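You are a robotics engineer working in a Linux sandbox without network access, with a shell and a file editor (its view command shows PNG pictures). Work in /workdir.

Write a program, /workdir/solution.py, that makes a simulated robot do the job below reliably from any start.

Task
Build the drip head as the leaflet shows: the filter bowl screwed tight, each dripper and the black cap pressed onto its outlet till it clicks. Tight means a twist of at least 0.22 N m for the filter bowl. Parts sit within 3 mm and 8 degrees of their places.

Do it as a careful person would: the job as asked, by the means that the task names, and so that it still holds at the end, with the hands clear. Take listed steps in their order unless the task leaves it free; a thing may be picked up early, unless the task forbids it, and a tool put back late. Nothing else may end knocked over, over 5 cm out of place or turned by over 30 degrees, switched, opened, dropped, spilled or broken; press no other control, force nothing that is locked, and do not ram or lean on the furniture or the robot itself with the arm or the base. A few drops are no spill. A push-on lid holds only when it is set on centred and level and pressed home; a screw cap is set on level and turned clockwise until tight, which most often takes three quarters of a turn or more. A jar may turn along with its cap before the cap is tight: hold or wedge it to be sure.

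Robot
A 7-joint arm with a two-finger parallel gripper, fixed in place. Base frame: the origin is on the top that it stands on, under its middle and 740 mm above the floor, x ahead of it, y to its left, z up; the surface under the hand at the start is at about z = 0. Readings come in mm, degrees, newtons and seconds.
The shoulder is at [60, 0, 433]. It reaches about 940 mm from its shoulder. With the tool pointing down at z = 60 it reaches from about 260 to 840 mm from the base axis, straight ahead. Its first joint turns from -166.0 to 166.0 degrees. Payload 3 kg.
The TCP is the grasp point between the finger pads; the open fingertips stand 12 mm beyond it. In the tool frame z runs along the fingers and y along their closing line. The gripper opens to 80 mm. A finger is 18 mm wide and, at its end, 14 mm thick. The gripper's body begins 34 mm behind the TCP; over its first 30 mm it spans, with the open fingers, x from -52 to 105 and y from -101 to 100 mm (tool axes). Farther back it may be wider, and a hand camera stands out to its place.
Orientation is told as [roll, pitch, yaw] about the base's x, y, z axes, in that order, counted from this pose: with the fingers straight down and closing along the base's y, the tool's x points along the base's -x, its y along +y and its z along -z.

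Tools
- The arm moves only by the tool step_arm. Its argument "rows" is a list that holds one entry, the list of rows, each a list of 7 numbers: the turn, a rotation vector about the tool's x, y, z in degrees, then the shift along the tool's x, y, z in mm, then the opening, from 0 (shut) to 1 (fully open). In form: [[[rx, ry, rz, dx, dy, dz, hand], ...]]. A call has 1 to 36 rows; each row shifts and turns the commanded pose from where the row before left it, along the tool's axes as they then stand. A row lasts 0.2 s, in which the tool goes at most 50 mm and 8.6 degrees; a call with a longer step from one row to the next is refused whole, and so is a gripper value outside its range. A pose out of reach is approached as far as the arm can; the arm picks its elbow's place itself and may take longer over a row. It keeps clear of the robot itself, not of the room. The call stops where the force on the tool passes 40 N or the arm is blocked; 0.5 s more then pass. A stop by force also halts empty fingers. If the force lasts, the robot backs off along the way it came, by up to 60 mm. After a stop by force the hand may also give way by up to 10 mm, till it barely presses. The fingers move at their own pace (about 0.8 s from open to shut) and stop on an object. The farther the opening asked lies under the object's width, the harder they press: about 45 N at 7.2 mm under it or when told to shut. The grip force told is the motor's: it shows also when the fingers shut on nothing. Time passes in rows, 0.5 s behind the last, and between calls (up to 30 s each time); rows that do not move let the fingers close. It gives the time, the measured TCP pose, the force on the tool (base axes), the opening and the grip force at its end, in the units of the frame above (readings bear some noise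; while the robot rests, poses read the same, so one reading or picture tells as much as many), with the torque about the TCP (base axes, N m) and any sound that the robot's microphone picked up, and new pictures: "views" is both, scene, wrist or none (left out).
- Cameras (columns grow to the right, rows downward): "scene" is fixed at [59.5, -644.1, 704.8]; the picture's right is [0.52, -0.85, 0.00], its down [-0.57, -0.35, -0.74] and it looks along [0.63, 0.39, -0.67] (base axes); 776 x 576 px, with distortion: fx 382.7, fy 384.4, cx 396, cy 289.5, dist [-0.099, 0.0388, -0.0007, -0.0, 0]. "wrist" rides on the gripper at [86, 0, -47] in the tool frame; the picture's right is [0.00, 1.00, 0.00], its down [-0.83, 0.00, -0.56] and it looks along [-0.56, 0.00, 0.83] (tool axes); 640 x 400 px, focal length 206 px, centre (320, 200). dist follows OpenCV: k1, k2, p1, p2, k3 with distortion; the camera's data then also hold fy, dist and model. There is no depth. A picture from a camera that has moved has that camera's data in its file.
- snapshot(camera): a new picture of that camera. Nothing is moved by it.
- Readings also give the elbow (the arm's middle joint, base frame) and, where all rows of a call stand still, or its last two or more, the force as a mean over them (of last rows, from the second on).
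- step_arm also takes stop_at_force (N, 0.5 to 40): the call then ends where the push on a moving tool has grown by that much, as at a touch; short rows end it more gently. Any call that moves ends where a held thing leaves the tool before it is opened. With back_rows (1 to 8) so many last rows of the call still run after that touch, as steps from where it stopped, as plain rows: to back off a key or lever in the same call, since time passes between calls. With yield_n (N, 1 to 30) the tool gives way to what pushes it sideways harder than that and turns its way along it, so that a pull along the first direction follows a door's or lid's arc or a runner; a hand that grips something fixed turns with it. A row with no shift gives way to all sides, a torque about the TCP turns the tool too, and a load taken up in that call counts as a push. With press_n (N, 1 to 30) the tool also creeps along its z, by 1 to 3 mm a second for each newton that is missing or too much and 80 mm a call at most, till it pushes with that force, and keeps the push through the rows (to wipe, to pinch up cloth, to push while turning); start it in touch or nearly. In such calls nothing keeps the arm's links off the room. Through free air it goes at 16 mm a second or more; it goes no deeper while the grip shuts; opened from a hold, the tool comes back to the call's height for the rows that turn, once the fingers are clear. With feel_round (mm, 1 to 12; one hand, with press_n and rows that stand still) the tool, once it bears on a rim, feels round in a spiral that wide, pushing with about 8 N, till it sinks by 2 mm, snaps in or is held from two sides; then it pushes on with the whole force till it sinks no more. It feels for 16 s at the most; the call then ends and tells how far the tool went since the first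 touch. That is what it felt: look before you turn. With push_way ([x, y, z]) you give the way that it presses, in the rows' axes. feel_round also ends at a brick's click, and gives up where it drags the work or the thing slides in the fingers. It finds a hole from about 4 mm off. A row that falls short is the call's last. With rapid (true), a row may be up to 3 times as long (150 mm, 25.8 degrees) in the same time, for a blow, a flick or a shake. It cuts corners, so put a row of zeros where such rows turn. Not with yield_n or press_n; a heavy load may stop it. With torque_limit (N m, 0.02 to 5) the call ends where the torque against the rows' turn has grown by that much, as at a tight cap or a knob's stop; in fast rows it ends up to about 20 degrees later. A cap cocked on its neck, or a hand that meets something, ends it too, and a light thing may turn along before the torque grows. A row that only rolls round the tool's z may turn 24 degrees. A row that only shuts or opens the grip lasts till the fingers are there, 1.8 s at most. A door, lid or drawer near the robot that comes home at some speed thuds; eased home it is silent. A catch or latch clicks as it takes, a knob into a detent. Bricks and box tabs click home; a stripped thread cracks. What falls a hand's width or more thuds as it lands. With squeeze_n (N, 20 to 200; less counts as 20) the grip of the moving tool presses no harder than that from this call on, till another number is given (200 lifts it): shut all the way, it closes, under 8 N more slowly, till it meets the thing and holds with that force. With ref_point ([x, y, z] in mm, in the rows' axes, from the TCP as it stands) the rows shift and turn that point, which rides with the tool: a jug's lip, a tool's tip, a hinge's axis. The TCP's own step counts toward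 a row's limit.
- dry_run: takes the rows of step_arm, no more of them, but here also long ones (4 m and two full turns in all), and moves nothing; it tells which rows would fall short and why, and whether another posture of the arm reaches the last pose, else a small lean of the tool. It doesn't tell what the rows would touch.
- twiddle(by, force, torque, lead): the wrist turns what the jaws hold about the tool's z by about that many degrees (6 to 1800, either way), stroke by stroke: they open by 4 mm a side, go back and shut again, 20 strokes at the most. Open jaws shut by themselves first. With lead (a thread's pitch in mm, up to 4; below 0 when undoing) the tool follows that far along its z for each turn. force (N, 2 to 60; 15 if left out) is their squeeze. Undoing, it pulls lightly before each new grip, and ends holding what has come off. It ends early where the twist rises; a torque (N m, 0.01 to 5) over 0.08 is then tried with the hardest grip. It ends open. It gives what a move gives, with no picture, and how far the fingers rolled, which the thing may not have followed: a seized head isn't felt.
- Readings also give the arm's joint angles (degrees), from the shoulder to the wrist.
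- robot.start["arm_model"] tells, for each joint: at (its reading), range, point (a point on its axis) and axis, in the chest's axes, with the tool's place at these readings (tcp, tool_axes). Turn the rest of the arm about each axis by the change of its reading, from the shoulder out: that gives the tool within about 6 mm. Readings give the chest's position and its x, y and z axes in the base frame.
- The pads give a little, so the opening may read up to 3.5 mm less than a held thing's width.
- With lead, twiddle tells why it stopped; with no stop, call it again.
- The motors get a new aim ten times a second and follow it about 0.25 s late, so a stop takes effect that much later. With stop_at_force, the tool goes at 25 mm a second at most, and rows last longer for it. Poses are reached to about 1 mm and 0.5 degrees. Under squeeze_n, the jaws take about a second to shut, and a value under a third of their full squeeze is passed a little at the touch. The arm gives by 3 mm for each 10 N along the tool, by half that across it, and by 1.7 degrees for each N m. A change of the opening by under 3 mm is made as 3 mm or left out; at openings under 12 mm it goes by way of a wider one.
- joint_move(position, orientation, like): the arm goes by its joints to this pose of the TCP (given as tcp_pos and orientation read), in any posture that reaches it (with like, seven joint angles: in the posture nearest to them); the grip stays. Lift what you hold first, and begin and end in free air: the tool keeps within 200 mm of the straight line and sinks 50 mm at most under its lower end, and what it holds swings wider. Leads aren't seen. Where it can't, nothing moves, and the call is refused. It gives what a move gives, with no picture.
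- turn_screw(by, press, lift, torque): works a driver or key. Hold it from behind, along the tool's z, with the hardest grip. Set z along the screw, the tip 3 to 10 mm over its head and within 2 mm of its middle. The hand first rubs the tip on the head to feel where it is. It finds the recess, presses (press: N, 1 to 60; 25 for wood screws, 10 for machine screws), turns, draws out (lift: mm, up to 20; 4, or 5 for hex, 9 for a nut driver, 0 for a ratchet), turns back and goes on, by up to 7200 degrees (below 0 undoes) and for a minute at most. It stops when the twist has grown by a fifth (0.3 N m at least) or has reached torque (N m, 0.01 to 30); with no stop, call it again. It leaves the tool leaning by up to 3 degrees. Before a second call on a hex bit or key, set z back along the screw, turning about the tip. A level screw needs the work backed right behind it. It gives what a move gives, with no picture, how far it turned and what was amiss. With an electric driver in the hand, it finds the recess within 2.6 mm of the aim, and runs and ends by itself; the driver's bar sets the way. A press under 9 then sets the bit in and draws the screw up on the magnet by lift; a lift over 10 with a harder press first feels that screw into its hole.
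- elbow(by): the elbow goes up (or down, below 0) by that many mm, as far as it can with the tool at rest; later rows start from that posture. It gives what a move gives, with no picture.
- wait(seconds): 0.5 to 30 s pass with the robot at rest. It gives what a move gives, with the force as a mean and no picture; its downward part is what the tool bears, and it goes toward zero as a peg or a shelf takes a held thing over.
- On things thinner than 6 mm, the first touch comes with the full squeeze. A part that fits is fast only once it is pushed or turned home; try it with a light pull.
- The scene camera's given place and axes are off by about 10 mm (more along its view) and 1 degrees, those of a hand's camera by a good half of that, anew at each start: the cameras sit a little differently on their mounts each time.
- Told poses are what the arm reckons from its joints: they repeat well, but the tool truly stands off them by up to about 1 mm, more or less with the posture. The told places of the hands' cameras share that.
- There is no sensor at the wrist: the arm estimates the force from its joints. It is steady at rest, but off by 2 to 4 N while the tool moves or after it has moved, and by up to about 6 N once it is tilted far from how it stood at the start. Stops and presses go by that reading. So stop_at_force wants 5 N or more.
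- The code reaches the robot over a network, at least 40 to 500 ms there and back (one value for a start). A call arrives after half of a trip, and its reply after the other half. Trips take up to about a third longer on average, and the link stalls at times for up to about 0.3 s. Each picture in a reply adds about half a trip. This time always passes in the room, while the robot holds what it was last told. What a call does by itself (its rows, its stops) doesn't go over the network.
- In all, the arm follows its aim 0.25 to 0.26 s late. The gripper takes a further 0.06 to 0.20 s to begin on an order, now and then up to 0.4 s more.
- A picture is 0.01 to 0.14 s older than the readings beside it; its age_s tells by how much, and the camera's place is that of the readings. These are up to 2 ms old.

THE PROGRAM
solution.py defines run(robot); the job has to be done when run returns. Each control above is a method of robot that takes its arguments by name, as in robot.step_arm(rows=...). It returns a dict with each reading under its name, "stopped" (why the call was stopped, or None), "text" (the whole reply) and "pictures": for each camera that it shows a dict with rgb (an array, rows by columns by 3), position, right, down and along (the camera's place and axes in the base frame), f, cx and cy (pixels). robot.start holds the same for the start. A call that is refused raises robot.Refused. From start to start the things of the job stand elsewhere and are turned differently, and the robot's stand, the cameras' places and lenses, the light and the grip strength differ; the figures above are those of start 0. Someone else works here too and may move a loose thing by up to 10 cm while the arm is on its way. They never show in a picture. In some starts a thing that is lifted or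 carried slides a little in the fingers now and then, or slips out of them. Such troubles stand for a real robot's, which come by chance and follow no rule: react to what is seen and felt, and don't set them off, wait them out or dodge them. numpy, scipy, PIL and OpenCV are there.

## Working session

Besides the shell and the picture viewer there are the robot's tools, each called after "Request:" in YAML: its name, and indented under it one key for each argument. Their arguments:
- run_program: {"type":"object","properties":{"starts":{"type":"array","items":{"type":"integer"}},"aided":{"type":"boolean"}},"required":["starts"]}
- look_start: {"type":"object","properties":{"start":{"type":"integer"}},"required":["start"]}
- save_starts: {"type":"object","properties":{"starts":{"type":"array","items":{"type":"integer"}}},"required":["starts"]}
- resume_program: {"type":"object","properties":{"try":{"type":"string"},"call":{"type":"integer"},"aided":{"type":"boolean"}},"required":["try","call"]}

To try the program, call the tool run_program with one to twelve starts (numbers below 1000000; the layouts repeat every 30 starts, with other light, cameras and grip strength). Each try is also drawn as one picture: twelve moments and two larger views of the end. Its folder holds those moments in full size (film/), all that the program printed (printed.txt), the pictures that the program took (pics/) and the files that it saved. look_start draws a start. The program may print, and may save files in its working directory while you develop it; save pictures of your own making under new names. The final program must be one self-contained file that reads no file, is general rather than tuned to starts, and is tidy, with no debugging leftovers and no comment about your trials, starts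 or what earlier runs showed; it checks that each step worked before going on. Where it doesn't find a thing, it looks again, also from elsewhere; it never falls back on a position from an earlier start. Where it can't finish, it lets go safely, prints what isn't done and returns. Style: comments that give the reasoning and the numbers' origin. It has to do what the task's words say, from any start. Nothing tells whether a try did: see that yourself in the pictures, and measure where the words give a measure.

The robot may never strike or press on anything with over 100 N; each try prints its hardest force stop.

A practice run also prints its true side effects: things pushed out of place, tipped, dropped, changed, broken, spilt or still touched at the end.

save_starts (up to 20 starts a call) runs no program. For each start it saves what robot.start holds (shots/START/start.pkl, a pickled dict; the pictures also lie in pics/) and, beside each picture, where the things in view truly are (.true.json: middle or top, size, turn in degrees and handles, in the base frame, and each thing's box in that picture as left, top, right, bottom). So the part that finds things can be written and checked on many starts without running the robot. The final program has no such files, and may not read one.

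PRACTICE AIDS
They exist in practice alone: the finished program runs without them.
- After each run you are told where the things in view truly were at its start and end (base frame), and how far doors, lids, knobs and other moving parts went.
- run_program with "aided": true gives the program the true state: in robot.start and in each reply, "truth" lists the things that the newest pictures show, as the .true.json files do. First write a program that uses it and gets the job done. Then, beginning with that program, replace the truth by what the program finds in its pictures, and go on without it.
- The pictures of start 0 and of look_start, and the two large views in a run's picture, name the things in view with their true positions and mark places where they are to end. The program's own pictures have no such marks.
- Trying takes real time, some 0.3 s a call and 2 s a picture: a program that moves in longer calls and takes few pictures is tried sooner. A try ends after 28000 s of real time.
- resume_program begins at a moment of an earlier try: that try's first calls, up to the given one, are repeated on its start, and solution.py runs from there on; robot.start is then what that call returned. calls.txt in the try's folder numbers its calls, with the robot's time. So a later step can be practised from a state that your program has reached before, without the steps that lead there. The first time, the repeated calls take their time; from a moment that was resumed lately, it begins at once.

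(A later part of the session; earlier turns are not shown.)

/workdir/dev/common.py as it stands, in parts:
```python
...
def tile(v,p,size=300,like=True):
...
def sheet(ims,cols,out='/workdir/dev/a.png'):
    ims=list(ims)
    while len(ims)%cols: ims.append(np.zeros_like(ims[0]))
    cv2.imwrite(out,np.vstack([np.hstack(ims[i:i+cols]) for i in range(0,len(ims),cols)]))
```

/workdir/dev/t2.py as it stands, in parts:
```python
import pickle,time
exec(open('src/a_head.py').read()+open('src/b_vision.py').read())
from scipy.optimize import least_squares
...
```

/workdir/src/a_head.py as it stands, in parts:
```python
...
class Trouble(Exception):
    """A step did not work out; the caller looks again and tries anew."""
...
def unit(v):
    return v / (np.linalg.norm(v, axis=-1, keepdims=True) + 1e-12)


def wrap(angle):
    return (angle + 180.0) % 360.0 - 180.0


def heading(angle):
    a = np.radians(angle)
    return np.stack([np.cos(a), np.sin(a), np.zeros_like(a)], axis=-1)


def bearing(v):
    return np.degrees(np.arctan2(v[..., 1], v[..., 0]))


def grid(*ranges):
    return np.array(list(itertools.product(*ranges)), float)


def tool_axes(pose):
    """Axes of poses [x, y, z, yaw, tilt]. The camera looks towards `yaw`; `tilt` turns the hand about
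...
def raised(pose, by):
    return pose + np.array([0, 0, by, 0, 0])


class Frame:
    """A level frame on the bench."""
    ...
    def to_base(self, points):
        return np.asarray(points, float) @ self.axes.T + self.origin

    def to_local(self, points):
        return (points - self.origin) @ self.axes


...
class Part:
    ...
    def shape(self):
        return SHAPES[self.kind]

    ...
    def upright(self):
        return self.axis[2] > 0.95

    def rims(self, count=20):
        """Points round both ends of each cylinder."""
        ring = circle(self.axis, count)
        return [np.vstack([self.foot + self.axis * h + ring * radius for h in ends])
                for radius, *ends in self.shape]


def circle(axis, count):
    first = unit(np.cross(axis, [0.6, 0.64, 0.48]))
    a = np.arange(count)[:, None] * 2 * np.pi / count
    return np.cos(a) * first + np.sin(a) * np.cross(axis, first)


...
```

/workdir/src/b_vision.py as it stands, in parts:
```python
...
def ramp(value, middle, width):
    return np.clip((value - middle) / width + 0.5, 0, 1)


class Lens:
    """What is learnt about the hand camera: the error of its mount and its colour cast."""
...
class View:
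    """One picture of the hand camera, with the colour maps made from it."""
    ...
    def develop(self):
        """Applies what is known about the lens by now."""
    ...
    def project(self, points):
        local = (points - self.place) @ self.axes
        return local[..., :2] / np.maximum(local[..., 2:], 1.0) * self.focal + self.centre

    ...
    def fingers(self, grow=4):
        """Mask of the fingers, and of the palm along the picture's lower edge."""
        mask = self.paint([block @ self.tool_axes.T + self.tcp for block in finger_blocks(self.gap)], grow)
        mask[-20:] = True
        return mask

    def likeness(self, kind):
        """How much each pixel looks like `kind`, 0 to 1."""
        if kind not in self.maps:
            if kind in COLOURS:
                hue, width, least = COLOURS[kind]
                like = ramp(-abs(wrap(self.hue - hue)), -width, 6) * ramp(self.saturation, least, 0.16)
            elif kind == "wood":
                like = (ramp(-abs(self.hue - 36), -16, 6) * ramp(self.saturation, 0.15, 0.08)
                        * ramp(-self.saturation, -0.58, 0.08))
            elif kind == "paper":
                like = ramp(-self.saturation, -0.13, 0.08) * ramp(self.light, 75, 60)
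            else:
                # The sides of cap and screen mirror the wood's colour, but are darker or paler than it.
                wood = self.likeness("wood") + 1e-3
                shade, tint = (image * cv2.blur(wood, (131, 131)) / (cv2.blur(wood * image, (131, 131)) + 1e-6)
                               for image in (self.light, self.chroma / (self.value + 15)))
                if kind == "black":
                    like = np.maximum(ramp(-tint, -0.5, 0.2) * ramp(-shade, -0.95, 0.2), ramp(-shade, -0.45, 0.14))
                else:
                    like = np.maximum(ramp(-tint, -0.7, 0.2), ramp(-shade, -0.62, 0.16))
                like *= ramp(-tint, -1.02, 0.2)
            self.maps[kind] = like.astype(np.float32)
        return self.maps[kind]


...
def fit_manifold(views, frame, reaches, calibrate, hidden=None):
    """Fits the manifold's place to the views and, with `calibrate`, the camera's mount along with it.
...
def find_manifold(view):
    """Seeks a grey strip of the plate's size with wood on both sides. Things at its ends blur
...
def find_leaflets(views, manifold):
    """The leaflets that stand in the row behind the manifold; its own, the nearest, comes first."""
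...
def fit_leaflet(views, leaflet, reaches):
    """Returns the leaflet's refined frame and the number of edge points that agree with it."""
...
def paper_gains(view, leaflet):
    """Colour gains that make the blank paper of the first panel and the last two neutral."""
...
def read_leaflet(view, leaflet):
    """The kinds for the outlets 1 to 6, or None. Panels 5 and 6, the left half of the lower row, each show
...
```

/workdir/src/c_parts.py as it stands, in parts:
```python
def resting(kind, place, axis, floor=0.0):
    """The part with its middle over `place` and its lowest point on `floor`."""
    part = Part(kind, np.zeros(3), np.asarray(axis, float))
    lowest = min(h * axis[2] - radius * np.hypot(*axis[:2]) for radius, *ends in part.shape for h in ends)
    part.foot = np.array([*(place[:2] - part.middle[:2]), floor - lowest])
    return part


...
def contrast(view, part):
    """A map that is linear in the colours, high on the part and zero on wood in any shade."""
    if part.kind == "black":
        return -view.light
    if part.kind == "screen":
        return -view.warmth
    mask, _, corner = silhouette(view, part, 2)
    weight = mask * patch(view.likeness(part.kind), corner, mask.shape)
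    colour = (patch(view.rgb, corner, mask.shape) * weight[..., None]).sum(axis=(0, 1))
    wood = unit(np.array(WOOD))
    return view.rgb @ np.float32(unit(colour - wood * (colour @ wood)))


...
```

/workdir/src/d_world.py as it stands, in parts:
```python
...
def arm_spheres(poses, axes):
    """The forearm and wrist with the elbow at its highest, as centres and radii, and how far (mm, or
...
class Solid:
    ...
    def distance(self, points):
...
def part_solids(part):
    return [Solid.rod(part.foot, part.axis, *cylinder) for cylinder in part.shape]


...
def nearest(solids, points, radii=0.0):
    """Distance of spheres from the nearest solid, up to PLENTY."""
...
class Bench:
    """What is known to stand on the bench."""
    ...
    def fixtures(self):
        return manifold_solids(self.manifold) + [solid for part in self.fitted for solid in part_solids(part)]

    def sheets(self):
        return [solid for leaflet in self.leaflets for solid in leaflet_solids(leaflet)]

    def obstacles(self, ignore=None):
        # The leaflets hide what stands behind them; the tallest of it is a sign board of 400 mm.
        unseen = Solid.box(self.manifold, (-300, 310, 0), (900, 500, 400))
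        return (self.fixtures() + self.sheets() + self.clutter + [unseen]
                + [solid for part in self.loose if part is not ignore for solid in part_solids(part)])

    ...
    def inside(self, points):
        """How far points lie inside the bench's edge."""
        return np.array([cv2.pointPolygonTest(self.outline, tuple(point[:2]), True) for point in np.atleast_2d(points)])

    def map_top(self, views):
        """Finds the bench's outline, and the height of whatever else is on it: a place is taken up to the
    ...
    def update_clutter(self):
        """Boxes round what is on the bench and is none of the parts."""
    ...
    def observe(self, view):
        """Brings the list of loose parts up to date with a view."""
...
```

View /workdir/dev/a.png

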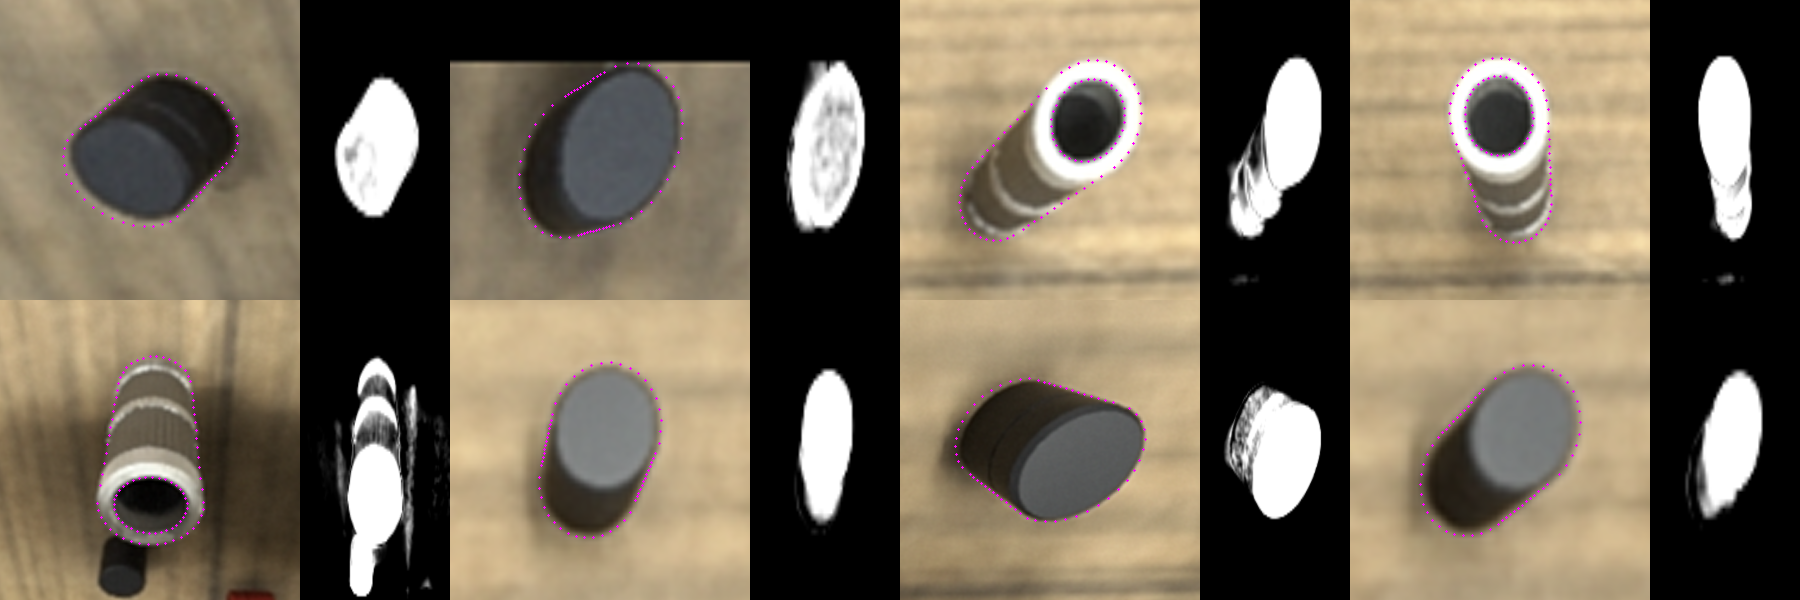

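```bash
cd /workdir && python3 - <<'EOF'
s=open('src/b_vision.py').read()
s=s.replace("for image in (self.light, self.chroma / (self.value + 15)))","for image in (self.light, self.warmth / (self.value + 15)))")
s=s.replace("                like *= ramp(-tint, -1.02, 0.2)\n","                like *= ramp(-tint, -1.1, 0.2) * ramp(self.warmth / (self.value + 15), -0.24, 0.08)\n")
open('src/b_vision.py','w').write(s)
s=open('src/c_parts.py').read()
s=s.replace("        return -view.light\n    if part.kind == \"screen\"","        return -view.light - view.warmth\n    if part.kind == \"screen\"")
open('src/c_parts.py','w').write(s)
EOF
cat > src/e_plan.py <<'EOF'


# ---------------------------------------------------------------------------------------------- planning

def width(kind):
    """The width of a part where it is gripped."""
    return 2 * SHAPES[kind][1 if kind == "bowl" else 0][0]


def lowest_tcp(tilt):
    """The height at which a tilted hand, by its fingertips, camera or clamp, comes to 1 mm off the bench."""
    t = np.radians(tilt)
    corners = np.array([(-9, FINGERTIP), (9, FINGERTIP), (-52, -45), (95, -48), (105, -62)])
    return 1.0 + np.max([z * np.cos(t) - x * np.sin(t) for x, z in corners], axis=0)


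def yaws_at(point, step=15.0):
    """The hand's yaws that the last joint allows at a place."""
    return bearing(point - SHOULDER) + np.arange(-105.0, 200.0, step)


def poses_at(point, yaws, tilts):
    turns = grid(yaws, tilts)
    return np.hstack([np.tile(point, (len(turns), 1)), turns])


def in_tool(part, pose):
    """The part in the frame of the tool that grips it there."""
    axes = tool_axes(pose)
    return Part(part.kind, (part.foot - pose[:3]) @ axes, part.axis @ axes)


def in_base(held, pose):
    axes = tool_axes(pose)
    return Part(held.kind, axes @ held.foot + pose[:3], axes @ held.axis)


def part_spheres(part):
    points = np.vstack(part.rims(10) + [part.middle + circle(part.axis, 10) * width(part.kind) / 2])
    return np.column_stack([points, np.zeros(len(points))])


def effort(start, goals):
    """A rough measure of the way between poses, in mm."""
    change = abs(goals - start)
    return np.linalg.norm(change[..., :3], axis=-1) + 2 * change[..., 3] + 2 * change[..., 4]


def penalty(room):
    """Costs rise steeply as the room shrinks; under 1.5 mm, the error of the model, a pose is ruled out."""
    return np.where(room > 1.5, 200 / np.clip(room, 1.5, 20) - 10, np.inf)


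def cheapest(costs, extra, batch=150, most=3000):
    """The index and the total of the cheapest candidate. `extra(indices)` gives the costs that take long
    to compute; they are asked for only while they can matter."""
    order = np.argsort(costs)[:most]
    best, least = None, np.inf
    for indices in (order[start:start + batch] for start in range(0, len(order), batch)):
        if costs[indices[0]] >= least - 1:
            break
        totals = costs[indices] + extra(indices)
        if totals.min() < least:
            best, least = indices[totals.argmin()], totals.min()
    return best, least


def line(start, goal, step=20.0):
    return np.linspace(start, goal, int(effort(start, goal) / step) + 2)


def find_route(bench, start, goal, gap, ignore=None, held=None):
    """Waypoints from one free pose to another: straight up, across, straight down. The hand turns either
    on the way or at one place of it. Low routes come first, as a part that slips then falls least."""
    x = bench.manifold.to_local((start[:3] + goal[:3]) / 2)[0]
    open_bench = bench.manifold.to_base([np.clip(x, -50, 300), -90, 0])
    ways = [[start, goal]]
    for place, keep in itertools.product((start[:3], goal[:3], (start[:3] + goal[:3]) / 2, open_bench), (1, 0)):
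        ways.append([start, *(np.array([*place, end[3], end[4] * keep]) for end in (start, goal)), goal])
    routes = [(way, max(start[2], goal[2]) + lift) for way in ways for lift in (0, 20, 45, 80, 130, 200, 300)]
    routes = [np.array([start, *([*pose[:2], level, *pose[3:]] for pose in way), goal]) for way, level in routes]
    routes.sort(key=lambda route: effort(route[:-1], route[1:]).sum() + (0 if held is None else 4) * route[1, 2])
    ends = bench.room(np.array([start, goal]), gap, ignore, held)
    best, most = None, 0.0
    for route in routes:
        poses = np.vstack([line(a, b) for a, b in zip(route, route[1:])])
        # Near its ends a route cannot have more room than they have.
        wanted = np.min([room - 1 + effort(end, poses) / 8 for room, end in zip(ends, (start, goal))], axis=0)
        spare = (bench.room(poses, gap, ignore, held) - np.minimum(wanted, 16)).min()
        if spare >= 0:
            return route[1:]
        if best is None or spare > most:
            best, most = route, spare
    if most < -10:
        raise Trouble("no clear route")
    return best[1:]


def find_lookout(bench, start, point, gap, distance, avoid=()):
    """A pose whose camera sees `point` from steeply above, past the fingers, and not from a place to avoid."""
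    leans = [UP] + [unit(UP + heading(angle) * 0.4) for angle in np.arange(0.0, 360.0, 60.0)]
    eyes = np.array([point + lean * distance * farther for lean in leans for farther in (1.0, 1.3, 1.7)])
    poses = np.vstack([poses_at(eye, yaws_at(point, 30.0), (-15, 0, 15, 30)) for eye in eyes])
    eyes, axes = poses[:, :3].copy(), tool_axes(poses)
    poses[:, :3] -= axes @ CAMERA_PLACE
    sight = unit(point - eyes)
    right, down, _ = np.einsum("ni,nij->jn", sight, axes @ CAMERA_AXES)
    screened = nearest(bench.fixtures() + bench.sheets(), point + (eyes - point)[:, None] * np.linspace(0.1, 1, 16)[:, None])
    costs = (effort(start, poses) / 40 + np.linalg.norm(eyes - point, axis=1) / 8 + 100 * (1 + sight[:, 2])
             + 20 * np.hypot(right, down + 0.2) + 40 * (screened.min(axis=1) < 12)
             + 100 * sum(np.linalg.norm(eyes - place, axis=1) < 60 for place in avoid))
    costs[(down < -0.6) | (down > 0.1)] = np.inf
    index, _ = cheapest(costs, lambda i: 2 * penalty(bench.room(poses[i], gap) - 10))
    if index is None:
        raise Trouble("no place to look from")
    return poses[index]


@dataclass
class Move:
    """One pick and one set-down."""
    grasp: np.ndarray
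    gap: float
    put: np.ndarray
    cost: float
    mounts: bool = False


def openings(kind):
    """Openings for the approach with their costs: the wider, the more error is forgiven."""
    return [(width(kind) + 14, 0.0), (width(kind) + 6, 12.0)]


def grasp_costs(bench, part, grasps, gaps=None):
    """The cost of each grasp, and its best opening."""
    gaps = gaps or openings(part.kind)
    costs = np.array([penalty(bench.room(grasps, gap, part)) + cost for gap, cost in gaps])
    return costs.min(axis=0), np.array([gap for gap, _ in gaps])[costs.argmin(axis=0)]


def grip_height(kind):
    """How far from its foot a part is gripped. The fingertips then stay off the manifold, and the palm,
    34 mm behind the TCP, off the part."""
    return {"gasket": FINGERTIP - 1.0, "screen": 46.0, "bowl": 54.0}.get(kind, 16.0)


def upright_grasps(bench, part):
    """Grasps of a part that stands on either end."""
    height = part.middle[2] - part.grip_length / 2 + grip_height(part.kind)
    yaws, tilts = yaws_at(part.foot), (0, 10, -10, 20, -20, 30, -30, 40)
    if part.kind == "gasket":       # only a level hand holds the thin ring, and the fingers must miss the rails
        tilts = (0, 5, 10)
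    grasps = poses_at([*part.middle[:2], height], yaws, tilts)
    grasps[:, 2] = np.maximum(height, lowest_tcp(grasps[:, 4]))
    return grasps[grasps[:, 2] < height + 2]


def plan_mount(bench, start, part, seat):
    """Takes an upright part to its seat, with the one tilt that suits both places best."""
    grasps = upright_grasps(bench, part)
    if part.kind == "bowl":         # it is screwed on about the fingers' axis
        grasps = grasps[grasps[:, 4] == 0]
    costs, gaps = grasp_costs(bench, part, grasps)
    puts = poses_at(seat + UP * grip_height(part.kind), yaws_at(seat), np.unique(grasps[:, 4]))
    put_costs = penalty(bench.room(puts, width(part.kind) + 8, part) - 1)
    totals = ((costs + effort(start, grasps) / 100 + abs(grasps[:, 4]) * 0.4)[:, None] + put_costs
              + effort(grasps[:, None], puts) / 50 + np.where(grasps[:, None, 4] == puts[:, 4], 0, np.inf))
    i, j = np.unravel_index(totals.argmin(), totals.shape)
    return Move(grasps[i], gaps[i], puts[j], totals[i, j], mounts=True)


def free_spots(bench, part):
    """Places to set a part down, with their costs: far from other things and from the bench's edge, in easy
    reach, and near where it is."""
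    spots = bench.manifold.to_base(grid(range(-140, 420, 28), range(-225, -50, 25), (0,)))
    clear = np.full(len(spots), 100.0)
    for solid in bench.obstacles(part):
        clear = np.minimum(clear, solid.distance(spots + UP * 8) - part.shape[0][0])
    edge = bench.inside(spots) - part.shape[0][0]
    reach = np.hypot(*(spots - SHOULDER)[:, :2].T)
    costs = (np.maximum(60 - clear, 0) / 2 + np.maximum(90 - edge, 0) / 3 + np.maximum(reach - 660, 0) / 8
             + np.linalg.norm(spots - part.middle, axis=1) / 40)
    good = np.flatnonzero((clear > 20) & (edge > 35) & (reach < 745))
    good = good[np.argsort(costs[good])]
    return spots[good], costs[good]


def set_down(held, spot, yaw, tilt):
    """The pose that sets the held part on the bench at `spot`, and the height from which it is left to fall."""
    pose = np.array([0, 0, 0, yaw, tilt], float)
    part = in_base(held, pose)
    pose[:3] = resting(part.kind, spot, part.axis).foot - part.foot
    fall = max(lowest_tcp(tilt) - pose[2], 0)
    return raised(pose, fall), fall


def plan_put(bench, part, grasp, tilts, spots, spot_costs, yaws=None):
    """The cheapest set-down among the spots for each (tilt, cost); `yaws` may name one yaw for each spot."""
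    held = in_tool(part, grasp)
    puts, costs = [], []
    for tilt, cost in tilts:
        over_origin, fall = set_down(held, np.zeros(3), 0.0, tilt)
        if yaws is None:
            index, turn = grid(range(len(spots)), np.arange(-105.0, 200.0, 20.0)).T
            index = index.astype(int)
            yaw = bearing(spots[index] - SHOULDER) + turn
        else:
            index, yaw = np.tile(np.arange(len(spots)), 3), np.concatenate([yaws - 360, yaws, yaws + 360])
        place = spots[index] + heading(yaw) * over_origin[0] + heading(yaw + 90) * over_origin[1] + UP * over_origin[2]
        puts.append(np.column_stack([place, yaw, np.full(len(yaw), tilt)]))
        costs.append(spot_costs[index] + cost + 3 * fall + effort(grasp, puts[-1]) / 60)
    puts, costs = np.vstack(puts), np.concatenate(costs)
    costs[arm_spheres(puts, tool_axes(puts))[2] < 5] = np.inf
    index, cost = cheapest(costs, lambda i: penalty(bench.room(puts[i], width(part.kind) + 10, part) - 2))
    return (None if index is None else puts[index]), cost


def lying_grasps(part, along, tilts, skews=(0.0,)):
    """Grasps of a lying part, `along` its axis from the foot, with the jaws square to it but for a skew."""
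    point = part.foot + part.axis * along
    yaws = (bearing(part.axis) + np.arange(-540.0, 541.0, 180.0)[:, None] + skews).ravel()
    grasps = poses_at(point, yaws[abs(yaws - bearing(point - SHOULDER) - 45) < 170], tilts)
    grasps[:, 2] = np.maximum(point[2], lowest_tcp(grasps[:, 4]))
    return grasps[grasps[:, 2] < point[2] + 7]


def raising_grasps(part):
    """Grasps with the wrist leaning over the part's top end, from which it can be turned upright."""
    grasps = lying_grasps(part, grip_height(part.kind) + 0.5, (35, 40, 45, 50, -34, -40))
    return grasps[heading(grasps[:, 3]) @ part.axis * grasps[:, 4] > 0]


def turned_tilts(part, grasp, goal):
    """Tilts that bring the part's axis to within 20 degrees of the elevation `goal`, with their costs; a part
    that leans less than that settles by itself. A tall one tips over sooner."""
    tilts = np.arange(-54.0, 53.0, 2.0)
    axis = tool_axes(poses_at(np.zeros(3), [0.0], tilts)) @ in_tool(part, grasp).axis
    lean = abs(np.degrees(np.arcsin(np.clip(axis[:, 2], -1, 1))) - goal) * part.grip_length / width(part.kind)
    costs = lean * 0.7 + np.maximum(tilts - 46, 0) + 3 * np.maximum(lowest_tcp(tilts) - grip_height(part.kind), 0)
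    return [(tilts[i], lean[i] * 0.7) for i in np.argsort(costs)[:5:2] if lean[i] < 20]


def plan_turn(bench, start, part, grasps, goal):
    """Picks a part and sets it down with its axis at the elevation `goal`."""
    best = Move(None, 0, None, np.inf)
    spots, spot_costs = free_spots(bench, part)
    if len(grasps) and len(spots):
        costs, gaps = grasp_costs(bench, part, grasps)
        costs = costs + effort(start, grasps) / 100
        for i in np.argsort(costs)[:5]:
            tilts = turned_tilts(part, grasps[i], goal)
            if tilts and costs[i] < best.cost:
                put, cost = plan_put(bench, part, grasps[i], tilts, spots[:40], spot_costs[:40])
                if costs[i] + cost < best.cost:
                    best = Move(grasps[i], gaps[i], put, costs[i] + cost)
    return best


def plan_shift(bench, start, part):
    """Carries a part that is cramped, far away or badly turned to where the next move will be easy."""
    best = Move(None, 0, None, np.inf)
    spots, spot_costs = free_spots(bench, part)
    yaws = None
    if abs(part.axis[2]) > 0.5:
        grasps = upright_grasps(bench, part)
        costs, gaps = grasp_costs(bench, part, grasps)
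    else:
        # Jaws that come askew turn the part square or take it by its ends; either serves to move it.
        skews = (0.0,) if part.grip_length > 30 else (0.0, -15.0, 15.0, -30.0, 30.0, 90.0, 75.0, 105.0, 45.0, -45.0)
        along = part.grip_length / 2 + 2
        grasps = lying_grasps(part, along, (0, 10, -10, 20, -20, 30, -30, 38, 45), skews)
        skew = abs(wrap(2 * (grasps[:, 3] - bearing(part.axis))) / 2)
        costs, gaps = grasp_costs(bench, part, grasps)
        askew = skew > 20
        if askew.any():
            costs[askew], gaps[askew] = grasp_costs(bench, part, grasps[askew], [(46.0, 0.0), (40.0, 12.0)])
        costs += np.interp(skew, (0, 15, 30, 45, 75, 90), (0, 12, 40, 80, 60, 50))
        spots, spot_costs, yaws = raising_places(bench, part, spots[:30], spot_costs[:30])
    costs = costs + effort(start, grasps) / 100 + abs(grasps[:, 4]) * 0.2
    for i in np.argsort(costs)[:4]:
        if costs[i] < best.cost and len(spots):
            turn = None if yaws is None else wrap(yaws + 90 * np.round((grasps[i, 3] - bearing(part.axis)) / 90))
            put, cost = plan_put(bench, part, grasps[i], [(grasps[i, 4], 0.0)], spots, spot_costs, turn)
            if costs[i] + cost < best.cost:
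                best = Move(grasps[i], gaps[i], put, costs[i] + cost)
    return best


def raising_places(bench, part, spots, spot_costs):
    """Spots and headings at which a lying part can be taken to raise it, even if it ends 10 degrees off."""
    headings = np.arange(0.0, 360.0, 10.0)
    places, costs = [], []
    for spot, spot_cost in zip(spots, spot_costs):
        yaws = bearing(spot - SHOULDER) + 45 + wrap(headings - bearing(spot - SHOULDER) - 45)
        grasps = poses_at(spot + UP * max(part.middle[2], lowest_tcp(45.0)), yaws, (45,))
        grasps[:, :3] += heading(yaws) * (grip_height(part.kind) - part.grip_length / 2)
        room = bench.room(grasps, width(part.kind) + 14, part)
        cost = penalty(np.min([room, np.roll(room, 1), np.roll(room, -1)], axis=0) - 3) + spot_cost
        places += [(*spot, angle) for angle in headings[np.isfinite(cost)]]
        costs += list(cost[np.isfinite(cost)])
    places = np.reshape(places, (-1, 4))
    return places[:, :3], np.array(costs), places[:, 3]


def plan_move(bench, start, part, seat, shifts):
    """The next move for a part. A detour counts as 35, and more with each one already made."""
    if part.upright:
        move = plan_mount(bench, start, part, seat)
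    elif part.axis[2] < -0.5:
        move = plan_turn(bench, start, part, upright_grasps(bench, part), 0.0)
    else:
        move = plan_turn(bench, start, part, raising_grasps(part), 90.0)
    detour = 35.0 * (1 + 2 * shifts)
    if move.cost > detour + 15:
        shift = plan_shift(bench, start, part)
        if shift.cost + detour < move.cost:
            move = shift
    if not np.isfinite(move.cost):
        raise Trouble(f"no way to take the {part.kind} part")
    return move
EOF
cat > src/f_arm.py <<'EOF'


# ------------------------------------------------------------------------------------------------ motion

class Arm:
    """Moves the tool through poses [x, y, z, yaw, tilt]. The yaw is not wrapped, so that it tells how far
    the last joint is wound."""

    def __init__(self, robot):
        self.robot = robot
        self.opening = 80.0
        self.note(robot.start)

    def note(self, reply):
        self.reply = reply
        self.axes = Rotation.from_euler("xyz", reply["orientation"], degrees=True).as_matrix() * [-1, 1, -1]
        tcp = np.array(reply["tcp_pos"], float)
        near = bearing(tcp - SHOULDER) - reply["joint angles"][6]
        yaw = near + wrap(bearing(self.axes[:, 1]) - 90 - near)
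        self.pose = np.array([*tcp, yaw, np.degrees(np.arcsin(self.axes[2, 0]))])
        self.gap = reply["finger_gap"]
        self.force = np.array(reply["ft_force"], float)
        return reply

    def rows(self, waypoints, step):
        """Rows of at most `step` mm and 7 degrees, with a pause at each corner, as the arm lags 0.25 s."""
        rows, pose, place, axes = [], self.pose, self.pose[:3], self.axes
        for goal in waypoints:
            change = goal - pose
            count = int(max(np.linalg.norm(change[:3]) / step, abs(change[3:]).sum() / 7) + 0.999)
            if rows and effort(pose, goal) > 1:
                rows.append([0.0] * 6)
            for target in np.linspace(pose, goal, count + 1)[1:] if effort(pose, goal) > 1 or not rows else []:
                turn = Rotation.from_matrix(axes.T @ tool_axes(target)).as_rotvec(degrees=True)
                rows.append([*turn, *((target[:3] - place) @ axes)])
                pose, place, axes = target, target[:3], tool_axes(target)
        return rows or [[0.0] * 6]

    def run(self, rows, **options):
        rows = [[float(value) for value in (*row, self.opening / 80)] for row in rows]
        for start in range(0, len(rows), 36):
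            if self.note(self.robot.step_arm(rows=[rows[start:start + 36]], **options))["stopped"]:
                break
        return self.reply

    def move(self, *waypoints, step=40.0):
        """A move through free air; anything that cuts it short is trouble."""
        self.run(self.rows(waypoints, step))
        if self.reply["stopped"] or effort(self.pose, waypoints[-1]) > 15:
            raise Trouble(f"the move ended early: {self.reply['stopped']}")

    def settle(self, goal):
        """Takes out the millimetre by which a move may miss."""
        for _ in range(3):
            if effort(self.pose, goal) < 0.8:
                break
            self.move(goal)

    def feel(self, goal, force, step=5.0):
        """Moves slowly towards `goal`; tells whether something stopped it."""
        return bool(self.run(self.rows([goal], step), stop_at_force=force)["stopped"])

    def grip(self, opening, **options):
        self.opening = float(np.clip(opening, 0, 80))
        self.run([[0.0] * 6], **options)

    def raise_elbow(self):
        """Turning the hand swings the elbow aside; the model of the arm has it at the top."""
        left = unit(np.cross(UP, self.pose[:3] - HAND_LENGTH * self.axes[:, 2] - SHOULDER))
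        if abs((self.reply["elbow"] - SHOULDER) @ left) > 30:
            self.note(self.robot.elbow(by=100))
EOF
cat > src/g_job.py <<'EOF'


# ----------------------------------------------------------------------------------------------- the job

class Job:
    SAFE_HEIGHT = 450.0     # over the leaflets and the sign board

    def __init__(self, robot):
        self.robot, self.arm, self.lens = robot, Arm(robot), Lens()
        self.bench = self.order = self.held = None

    def view(self):
        return View(self.robot.snapshot(camera="wrist")["pictures"]["wrist"], self.arm.gap, self.lens)

    def look(self):
        view = self.view()
        self.bench.observe(view)
        return view

    def travel(self, goal, ignore=None):
        held = None if self.held is None else part_spheres(self.held)
        route = find_route(self.bench, self.arm.pose, goal, max(self.arm.gap, self.arm.opening), ignore, held)
        self.arm.move(*route, step=40.0 if held is None else 30.0)
        self.arm.raise_elbow()

    # --- getting to know the bench

    def view_from_above(self, place, yaw):
        turn = bearing(place - SHOULDER) + 45
        self.arm.move(np.array([*place[:2], self.SAFE_HEIGHT, turn + wrap(yaw - turn), 15.0]))
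        return self.view()

    def find_bench(self):
        """Sweeps along the bench, looking down and back, till the manifold and its leaflet are found."""
        self.arm.move(raised(self.arm.pose, max(self.SAFE_HEIGHT - self.arm.pose[2], 0)))
        for radius, angle in itertools.product((660, 560, 740), (30, 0, 60, -30, 90)):
            views = [self.view_from_above(heading(float(angle)) * radius, angle + 180.0)]
            manifold, agreed = find_manifold(views[0])
            if agreed < 120:
                continue
            for x, turn in ((110, 90), (300, 60), (0, 60)):
                views.append(self.view_from_above(manifold.to_base([x, -50, 0]), manifold.yaw + turn))
                again, agreed = find_manifold(views[-1])
                if x == 110 and agreed > 200:
                    views, manifold = views[1:], again
                manifold, agreed = fit_manifold(views, manifold, (6, 4, 3, 2), True)
            for view in views:
                view.develop()
            leaflets = find_leaflets(views, manifold)
            if agreed > 170 * len(views) and leaflets:
                self.lens.gains = paper_gains(views[0], leaflets[0])
                self.bench = Bench(manifold, leaflets)
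                return views
        raise Trouble("the manifold and its leaflet were not found")

    def survey(self):
        """Views from all round tell the camera's mount apart from the manifold's place."""
        views, bench = self.find_bench(), self.bench
        stations = ((115, -45, 225, 90, -30), (270, -70, 170, 90, 10), (20, -70, 170, 90, 10), (110, -30, 140, 0, 10),
                    (40, -30, 130, -90, 25), (220, -30, 130, -90, 25), (120, -40, 150, -160, 10))
        for x, y, z, turn, tilt in stations:
            place = bench.manifold.to_base([x, y, z])
            middle = bearing(place - SHOULDER) + 45
            pose = np.array([*place, middle + wrap(bench.manifold.yaw + turn - middle), tilt])
            options = np.array([pose + [*(bench.manifold.axes[:, 1] * -back + UP * up), swing, 0]
                                for back, up, swing in itertools.product((0, 40), (0, 40, 100), (0, 25, -25, 50))])
            costs = effort(pose, options) / 10 + penalty(bench.room(options, 80.0) - 10)
            if np.isfinite(costs.min()):
                self.travel(options[costs.argmin()])
                views.append(self.view())
                bench.manifold, _ = fit_manifold(views, bench.manifold, (4, 2), True)
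        bench.manifold, _ = fit_manifold(views, bench.manifold, (2, 1.5), True)
        for view in views:
            view.develop()
        bench.leaflets = [fit_leaflet(views, leaflet, (4, 2))[0] for leaflet in bench.leaflets]
        bench.map_top(views)
        for view in views:
            bench.observe(view)
        readings = [tuple(order) for order in (read_leaflet(view, bench.leaflets[0]) for view in views) if order]
        self.order = max(readings, key=readings.count) if readings else None
EOF
cat > dev/build.py <<'EOF'
"""python3 dev/build.py [extra.py ...]  -> solution.py (src/*.py plus optional throw-away tail)"""
import sys,glob
src=''.join(open(f).read() for f in sorted(glob.glob('/workdir/src/*.py')))
open('/workdir/solution.py','w').write(src+''.join('\n\n'+open(f).read() for f in sys.argv[1:]))
EOF
cat > dev/dbg.py <<'EOF'
import pickle, time, traceback
NAMES={'filter screen':'screen','rubber gasket':'gasket','filter bowl':'bowl','blanking cap':'black','blue dripper':'blue','red dripper':'red','green dripper':'green','yellow dripper':'yellow'}
class Spy:
    """logs every call"""
    def __init__(s, robot):
        s.r=robot; s.start=robot.start; s.Refused=robot.Refused; s.n=0; s.log=[]; s.f=open('log.txt','w'); s.last=robot.start; s.t0=time.process_time()
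    def say(s,*a):
        print(*a,file=s.f,flush=True)
    def __getattr__(s,name):
        def call(**kw):
            s.n+=1
            o=getattr(s.r,name)(**kw)
            if name=='snapshot':
                s.log.append(dict(n=s.n,pic=o['pictures'][kw['camera']],cam=kw['camera'],truth=o.get('truth'),gap=s.last['finger_gap'],p=np.array(s.last['tcp_pos']),q=s.last['joint angles']))
                s.say(f'#{s.n} snap {len(s.log)-1}')
            elif name!='dry_run':
                s.last=o; k={a:b for a,b in kw.items() if a!='rows'}
                extra=[l for l in o['text'].split('\n') if not l.startswith(('clock','tcp_pos','orientation','ft_','finger_gap','grasp_f','joint','elbow','chest','truth'))]
                s.say(f'#{s.n} {name}',len(kw['rows'][0]) if 'rows' in kw else '',k or '',f"t{o['clock']}",o['tcp_pos'],o['orientation'],'F',o['ft_force'],'T',o['ft_torque'],'gap',o['finger_gap'],o['grasp_force'],'q',[round(x) for x in o['joint angles']],' | '.join(extra)[:400])
            return o
        return call
    def save(s,**k):
        pickle.dump(dict(log=s.log,**k),open('log.pkl','wb'))
def fmt(p):
    return f"{p.kind}({p.middle[0]:.1f},{p.middle[1]:.1f},{p.middle[2]:.1f}|{'up' if p.upright else 'down' if p.axis[2]<-.5 else round(bearing(p.axis))} m{p.match:.2f} c{p.clarity:.2f})"
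def state(job):
    b=job.bench; fr=lambda f:(*f.origin[:2],f.yaw,f.origin[2]); pt=lambda p:(p.kind,p.foot,p.axis,p.match,p.clarity)
    return dict(mount=job.lens.mount,gains=job.lens.gains,manifold=fr(b.manifold),leaflets=[fr(l) for l in b.leaflets],loose=[pt(p) for p in b.loose],fitted=[pt(p) for p in b.fitted],outline=b.outline,cells=b.cells,heights=b.heights.copy(),order=job.order,pose=job.arm.pose)
EOF
cat > dev/e4.py <<'EOF'
def run(robot):
    spy=Spy(robot); job=Job(spy); st=None
    try:
        job.survey(); st=state(job)
        print(job.order,job.lens.mount.round(1),len(job.bench.leaflets),len(job.bench.clutter),round(time.process_time()-spy.t0))
        spy.say(*[fmt(p) for p in job.bench.loose])
    except Exception: print(traceback.format_exc()[-600:])
    spy.save(state=st)
EOF
python3 dev/build.py dev/dbg.py dev/e4.py && python3 -c "import solution"
```

```text
(no output)
```

Request:
run_program:
  starts: [0,5,10]
  aided: true

```text
start 0: the program ran to its end; ended at 59 s after 29 calls; force stops 0; side effects: none; picture: runs/009_start0/film.png
truly, at the start (base frame, mm): filter screen middle [728.0, 29.0, 31.0], turned -7.0 degrees; rubber gasket middle [788.0, -71.0, 12.0], turned 91.0 degrees; filter bowl middle [752.0, 288.0, 27.0], turned 120.0 degrees; blue dripper middle [720.0, 134.0, 10.0], turned 67.0 degrees; red dripper middle [679.0, 197.0, 10.0], turned -121.0 degrees; blanking cap middle [799.0, 381.0, 10.0], turned 111.0 degrees; yellow dripper middle [711.0, 443.0, 10.0], turned 57.0 degrees; red dripper middle [771.0, 77.0, 10.0], turned 82.0 degrees; green dripper middle [824.0, -137.0, 10.0], turned -51.0 degrees; leaflet middle [375.0, 699.0, 133.0], turned 91.0 degrees; leaflet middle [384.0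, 80.0, 133.0], turned 75.0 degrees; ignition lead boot middle [178.0, 209.0, 7.0], turned 91.0 degrees; long axle sleeve middle [705.0, 487.0, 19.0], turned 91.0 degrees; ignition lead boot middle [180.0, 149.0, 7.0], turned 91.0 degrees
truly, at the end (base frame, mm): filter screen middle [728.0, 29.0, 31.0], turned -7.0 degrees; rubber gasket middle [788.0, -71.0, 12.0], turned 91.0 degrees; filter bowl middle [752.0, 288.0, 27.0], turned 120.0 degrees; blue dripper middle [720.0, 134.0, 10.0], turned 67.0 degrees; red dripper middle [679.0, 197.0, 10.0], turned -121.0 degrees; blanking cap middle [799.0, 381.0, 10.0], turned 111.0 degrees; yellow dripper middle [711.0, 443.0, 10.0], turned 57.0 degrees; red dripper middle [771.0, 77.0, 10.0], turned 82.0 degrees; green dripper middle [824.0, -137.0, 10.0], turned -51.0 degrees; leaflet middle [384.0, 80.0, 133.0], turned 75.0 degrees; long axle sleeve middle [705.0, 487.0, 19.0], turned 91.0 degrees; short collar middle [703.0, 552.0, 6.0], turned 91.0 degrees; short collar middle [702.0, 607.0, 6.0], turned 91.0 degrees
('black', 'red', 'black', 'yellow', 'red', 'black') [ 0.4  0.3  0.   5.1 -6.7  7.1] 2 8 17

start 5: the program ran to its end; ended at 20 s after 9 calls; force stops 0; side effects: none; picture: runs/009_start5/film.png
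truly, at the start (base frame, mm): filter screen middle [496.0, 364.0, 31.0], turned -54.0 degrees; rubber gasket middle [599.0, 558.0, 12.0], turned 141.0 degrees; filter bowl middle [468.0, 630.0, 27.0], turned -33.0 degrees; blue dripper middle [553.0, 514.0, 10.0], turned -36.0 degrees; red dripper middle [279.0, 703.0, 10.0], turned 80.0 degrees; blanking cap middle [240.0, 749.0, 10.0], turned -154.0 degrees; yellow dripper middle [375.0, 402.0, 10.0], turned -82.0 degrees; red dripper middle [384.0, 731.0, 10.0], turned -112.0 degrees; green dripper middle [357.0, 633.0, 10.0], turned -141.0 degrees
truly, at the end (base frame, mm): filter screen middle [496.0, 364.0, 31.0], turned -54.0 degrees; rubber gasket middle [599.0, 558.0, 12.0], turned 141.0 degrees; filter bowl middle [468.0, 630.0, 27.0], turned -33.0 degrees; blue dripper middle [553.0, 514.0, 10.0], turned -36.0 degrees; red dripper middle [279.0, 703.0, 10.0], turned 80.0 degrees; blanking cap middle [240.0, 749.0, 10.0], turned -154.0 degrees; yellow dripper middle [375.0, 402.0, 10.0], turned -82.0 degrees; red dripper middle [384.0, 731.0, 10.0], turned -112.0 degrees; green dripper middle [357.0, 633.0, 10.0], turned -141.0 degrees
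Traceback (most recent call last):
  File "solution.py", line 1409, in run
    job.survey(); st=state(job)
    ~~~~~~~~~~^^
  File "solution.py", line 1362, in survey
    self.travel(options[costs.argmin()])
    ~~~~~~~~~~~^^^^^^^^^^^^^^^^^^^^^^^^^
  File "solution.py", line 1315, in travel
    route = find_route(self.bench, self.arm.pose, goal, max(self.arm.gap, self.arm.opening), ignore, held)
  File "solution.py", line 997, in find_route
    raise Trouble("no clear route")
<run_path>.Trouble: no clear route

start 10: the program ran to its end; ended at 47 s after 26 calls; force stops 0; side effects: none; picture: runs/009_start10/film.png
truly, at the start (base frame, mm): filter screen middle [731.0, 145.0, 31.0], turned -144.0 degrees; rubber gasket middle [800.0, -46.0, 12.0], turned 92.0 degrees; filter bowl middle [513.0, -73.0, 27.0], turned -153.0 degrees; blue dripper middle [706.0, -34.0, 10.0], turned -51.0 degrees; red dripper middle [694.0, 305.0, 10.0], turned -64.0 degrees; blanking cap middle [745.0, 222.0, 10.0], turned -130.0 degrees; yellow dripper middle [657.0, 415.0, 10.0], turned 79.0 degrees; red dripper middle [692.0, 252.0, 10.0], turned 179.0 degrees; green dripper middle [833.0, 262.0, 10.0], turned -170.0 degrees; leaflet middle [450.0, 235.0, 133.0], turned 90.0 degrees
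truly, at the end (base frame, mm): filter screen middle [731.0, 145.0, 31.0], turned -144.0 degrees; rubber gasket middle [800.0, -46.0, 12.0], turned 92.0 degrees; filter bowl middle [513.0, -73.0, 27.0], turned -153.0 degrees; blue dripper middle [706.0, -34.0, 10.0], turned -51.0 degrees; red dripper middle [694.0, 305.0, 10.0], turned -64.0 degrees; blanking cap middle [745.0, 222.0, 10.0], turned -130.0 degrees; yellow dripper middle [657.0, 415.0, 10.0], turned 79.0 degrees; red dripper middle [692.0, 252.0, 10.0], turned 179.0 degrees; green dripper middle [833.0, 262.0, 10.0], turned -170.0 degrees; leaflet middle [450.0, 235.0, 133.0], turned 90.0 degrees; long axle sleeve middle [721.0, 515.0, 19.0], turned 91.0 degrees; short collar middle [720.0, 580.0, 6.0], turned 91.0 degrees; short collar middle [719.0, 635.0, 6.0], turned 91.0 degrees
('black', 'red', 'black', 'yellow', 'red', 'black') [-0.2 -0.5 -0.1  2.7  4.8  4.7] 2 6 18
```

```bash
cd /workdir && wc -l src/*.py; cut -c1-250 runs/009_start0/log.txt; cut -c1-250 runs/009_start5/log.txt | tail -3; cat > dev/t7.py <<'EOF'
exec(open('dev/common.py').read())
def load(run):
    D=pickle.load(open(f'runs/{run}/log.pkl','rb')); st=D['state']; lens=Lens()
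    if st is None: return D,None,lens
    lens.mount=st['mount']; lens.gains=st['gains']
    b=Bench(Frame(*st['manifold']),[Frame(*l) for l in st['leaflets']]); b.loose=[Part(*p) for p in st['loose']]; b.fitted=[Part(*p) for p in st['fitted']]
    b.outline,b.cells,b.heights=st['outline'],st['cells'],st['heights'].copy(); b.update_clutter()
    return D,b,lens
if __name__=='__main__':
    D,b,lens=load('009_start0')
    ims=[]
    for l in D['log']:
        v=View(l['pic'],l['gap'],lens); im=np.ascontiguousarray(v.raw[...,::-1])
        for s in b.fixtures()+b.clutter+[x for p in b.loose for x in part_solids(p)]:
            c=s.corners()
            if ((c-v.place)@v.axes[:,2]>10).all(): cv2.polylines(im,[cv2.convexHull(np.int32(v.project(c)+.5))],True,(255,0,255),1)
        cs,_=cv2.findContours(np.uint8(v.fingers(0)),cv2.RETR_EXTERNAL,1); cv2.drawContours(im,cs,-1,(0,255,0),1)
        ims.append(im); print(read_leaflet(v,b.leaflets[0]))
    sheet(ims,3)
EOF
python3 dev/t7.py
```

```text
  171 src/a_head.py
  339 src/b_vision.py
  170 src/c_parts.py
  222 src/d_world.py
  320 src/e_plan.py
   71 src/f_arm.py
   80 src/g_job.py
 1373 total
#1 step_arm 4  t1.5 [393.5, 397.8, 450.8] [0.0, 0.0, 0.0] F [1.1, -0.6, 0.2] T [0.11, -0.01, -0.08] gap 80.0 0.1 q [49, -6, 1, 122, 0, 63, 50] 
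#2 step_arm 33  t8.9 [572.7, 329.8, 449.7] [0.0, 15.2, -149.7] F [1.7, 0.2, 0.0] T [0.0, 0.1, -0.02] gap 80.0 0.0 q [35, 2, -2, 117, -1, 45, -177] 
#3 snap 0
#4 step_arm 5  t12.2 [629.3, 179.4, 449.5] [0.1, 14.6, -179.0] F [1.4, -0.2, 0.4] T [-0.02, 0.27, -0.12] gap 80.0 0.0 q [27, 1, -9, 119, -6, 46, -159] 
#5 snap 1
#6 step_arm 5  t15.1 [629.8, 376.3, 449.5] [-0.2, 15.1, 151.2] F [1.5, -1.1, 0.7] T [-0.07, -0.01, 0.07] gap 80.0 0.1 q [45, 20, -10, 92, -12, 63, -110] 
#7 snap 2
#8 step_arm 8  t19.1 [644.8, 70.5, 451.2] [-0.1, 14.8, 151.6] F [2.8, -2.3, 1.5] T [0.28, 0.16, -0.07] gap 80.0 0.1 q [27, 0, -18, 118, -12, 50, -136] 
#9 snap 3
#10 step_arm 18  t27.0 [638.3, 184.0, 225.3] [0.6, -29.9, -179.1] F [0.2, 0.8, -2.1] T [0.15, 0.03, 0.17] gap 80.0 0.1 q [25, 43, -13, 84, 14, 84, -173] 
#11 snap 4
#12 step_arm 15  t31.4 [658.0, 341.2, 170.7] [-0.3, 10.1, -178.8] F [2.1, -2.2, 0.7] T [0.25, 0.15, 0.0] gap 80.0 0.1 q [45, 43, -15, 101, 10, 29, -156] 
#13 elbow  {'by': 100} t32.5 [658.0, 341.2, 170.5] [-0.3, 10.1, -178.8] F [1.9, -1.6, 0.9] T [0.17, 0.15, -0.04] gap 80.0 0.0 q [45, 43, -15, 101, 10, 29, -156] out of reach, approached as far as the arm can: row 1
#14 snap 5
#15 step_arm 7  t35.5 [663.9, 89.3, 171.2] [0.1, 10.0, -178.5] F [1.9, -1.3, -0.1] T [0.19, 0.16, 0.0] gap 80.0 0.0 q [22, 32, -12, 120, 14, 19, -182] 
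#16 elbow  {'by': 100} t36.6 [663.8, 90.0, 171.1] [0.1, 10.0, -178.5] F [2.0, -1.2, -0.9] T [0.14, 0.14, -0.07] gap 80.0 0.1 q [22, 32, -12, 120, 14, 19, -182] out of reach, approached as far as the arm can: row 1
#17 snap 6
#18 step_arm 15  t41.0 [623.0, 180.3, 139.0] [-0.1, 10.0, 91.5] F [2.2, 0.6, 0.2] T [0.0, 0.12, 0.05] gap 80.0 0.0 q [57, 44, -37, 113, 28, 37, -87] 
#19 elbow  {'by': 100} t42.6 [622.6, 180.2, 139.5] [-0.2, 10.0, 91.6] F [1.1, -0.6, -1.1] T [-0.01, 0.07, 0.09] gap 80.0 0.0 q [36, 37, -16, 115, 1, 33, -70] out of reach, approached as far as the arm can: row 1
#20 snap 7
#21 step_arm 18  t47.7 [624.1, 110.0, 130.3] [0.2, 25.1, 1.4] F [1.1, 0.7, -2.0] T [0.09, 0.17, 0.21] gap 80.0 0.0 q [32, 48, -26, 97, 25, 67, -7] 
#22 elbow  {'by': 100} t48.9 [624.0, 109.5, 130.2] [0.0, 25.1, 1.3] F [1.4, 0.1, -2.5] T [0.13, 0.16, 0.06] gap 80.0 0.1 q [28, 46, -21, 97, 21, 66, -4] out of reach, approached as far as the arm can: row 1
#23 snap 8
#24 step_arm 7  t51.7 [619.5, 289.8, 130.1] [-0.1, 25.1, 1.3] F [1.3, 1.4, -1.7] T [-0.07, 0.12, 0.22] gap 80.0 0.1 q [36, 53, -14, 83, 22, 71, 11] 
#25 elbow  {'by': 100} t52.8 [619.5, 289.6, 129.9] [0.1, 25.1, 1.3] F [1.3, 1.6, -2.3] T [-0.12, 0.18, 0.25] gap 80.0 0.1 q [36, 53, -14, 83, 22, 71, 11] out of reach, approached as far as the arm can: row 1
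#26 snap 9
#27 step_arm 15  t57.3 [632.5, 190.1, 150.8] [0.2, 10.2, -68.5] F [0.7, -0.1, -0.4] T [0.03, 0.0, 0.05] gap 80.0 0.0 q [42, 39, -26, 111, 42, 41, 55] 
#28 elbow  {'by': 100} t58.5 [632.5, 190.1, 150.5] [0.1, 10.2, -68.3] F [0.6, -0.2, -2.2] T [0.06, 0.12, -0.04] gap 80.0 0.0 q [38, 38, -22, 112, 39, 39, 57] out of reach, approached as far as the arm can: row 1
#29 snap 10
bowl(752.5,288.1,27.2|120 m0.88 c0.92) blue(722.6,138.6,10.0|-112 m0.83 c1.00) red(676.9,192.8,10.0|58 m0.79 c1.00) red(771.3,81.8,10.0|-98 m0.81 c1.00) screen(728.2,29.0,31.0|up m0.91 c1.00) black(798.4,380.9,10.0|up m0.83 c0.98) yellow(712.9,446.8,
#7 snap 2
#8 step_arm 8  t19.5 [395.4, 550.0, 450.2] [-0.2, 15.1, -160.7] F [-2.3, 3.6, -1.9] T [-0.41, -0.28, -0.06] gap 79.9 0.0 q [46, 10, 16, 106, -16, 54, -130] 
#9 snap 3
None
['black', 'red', 'black', 'yellow', 'red', 'black']
['black', 'red', 'black', 'yellow', 'red', 'black']
['black', 'red', 'black', 'yellow', 'red', 'black']
['blue', 'red', 'black', 'yellow', 'red', 'green']
None
None
None
None
None
None
```

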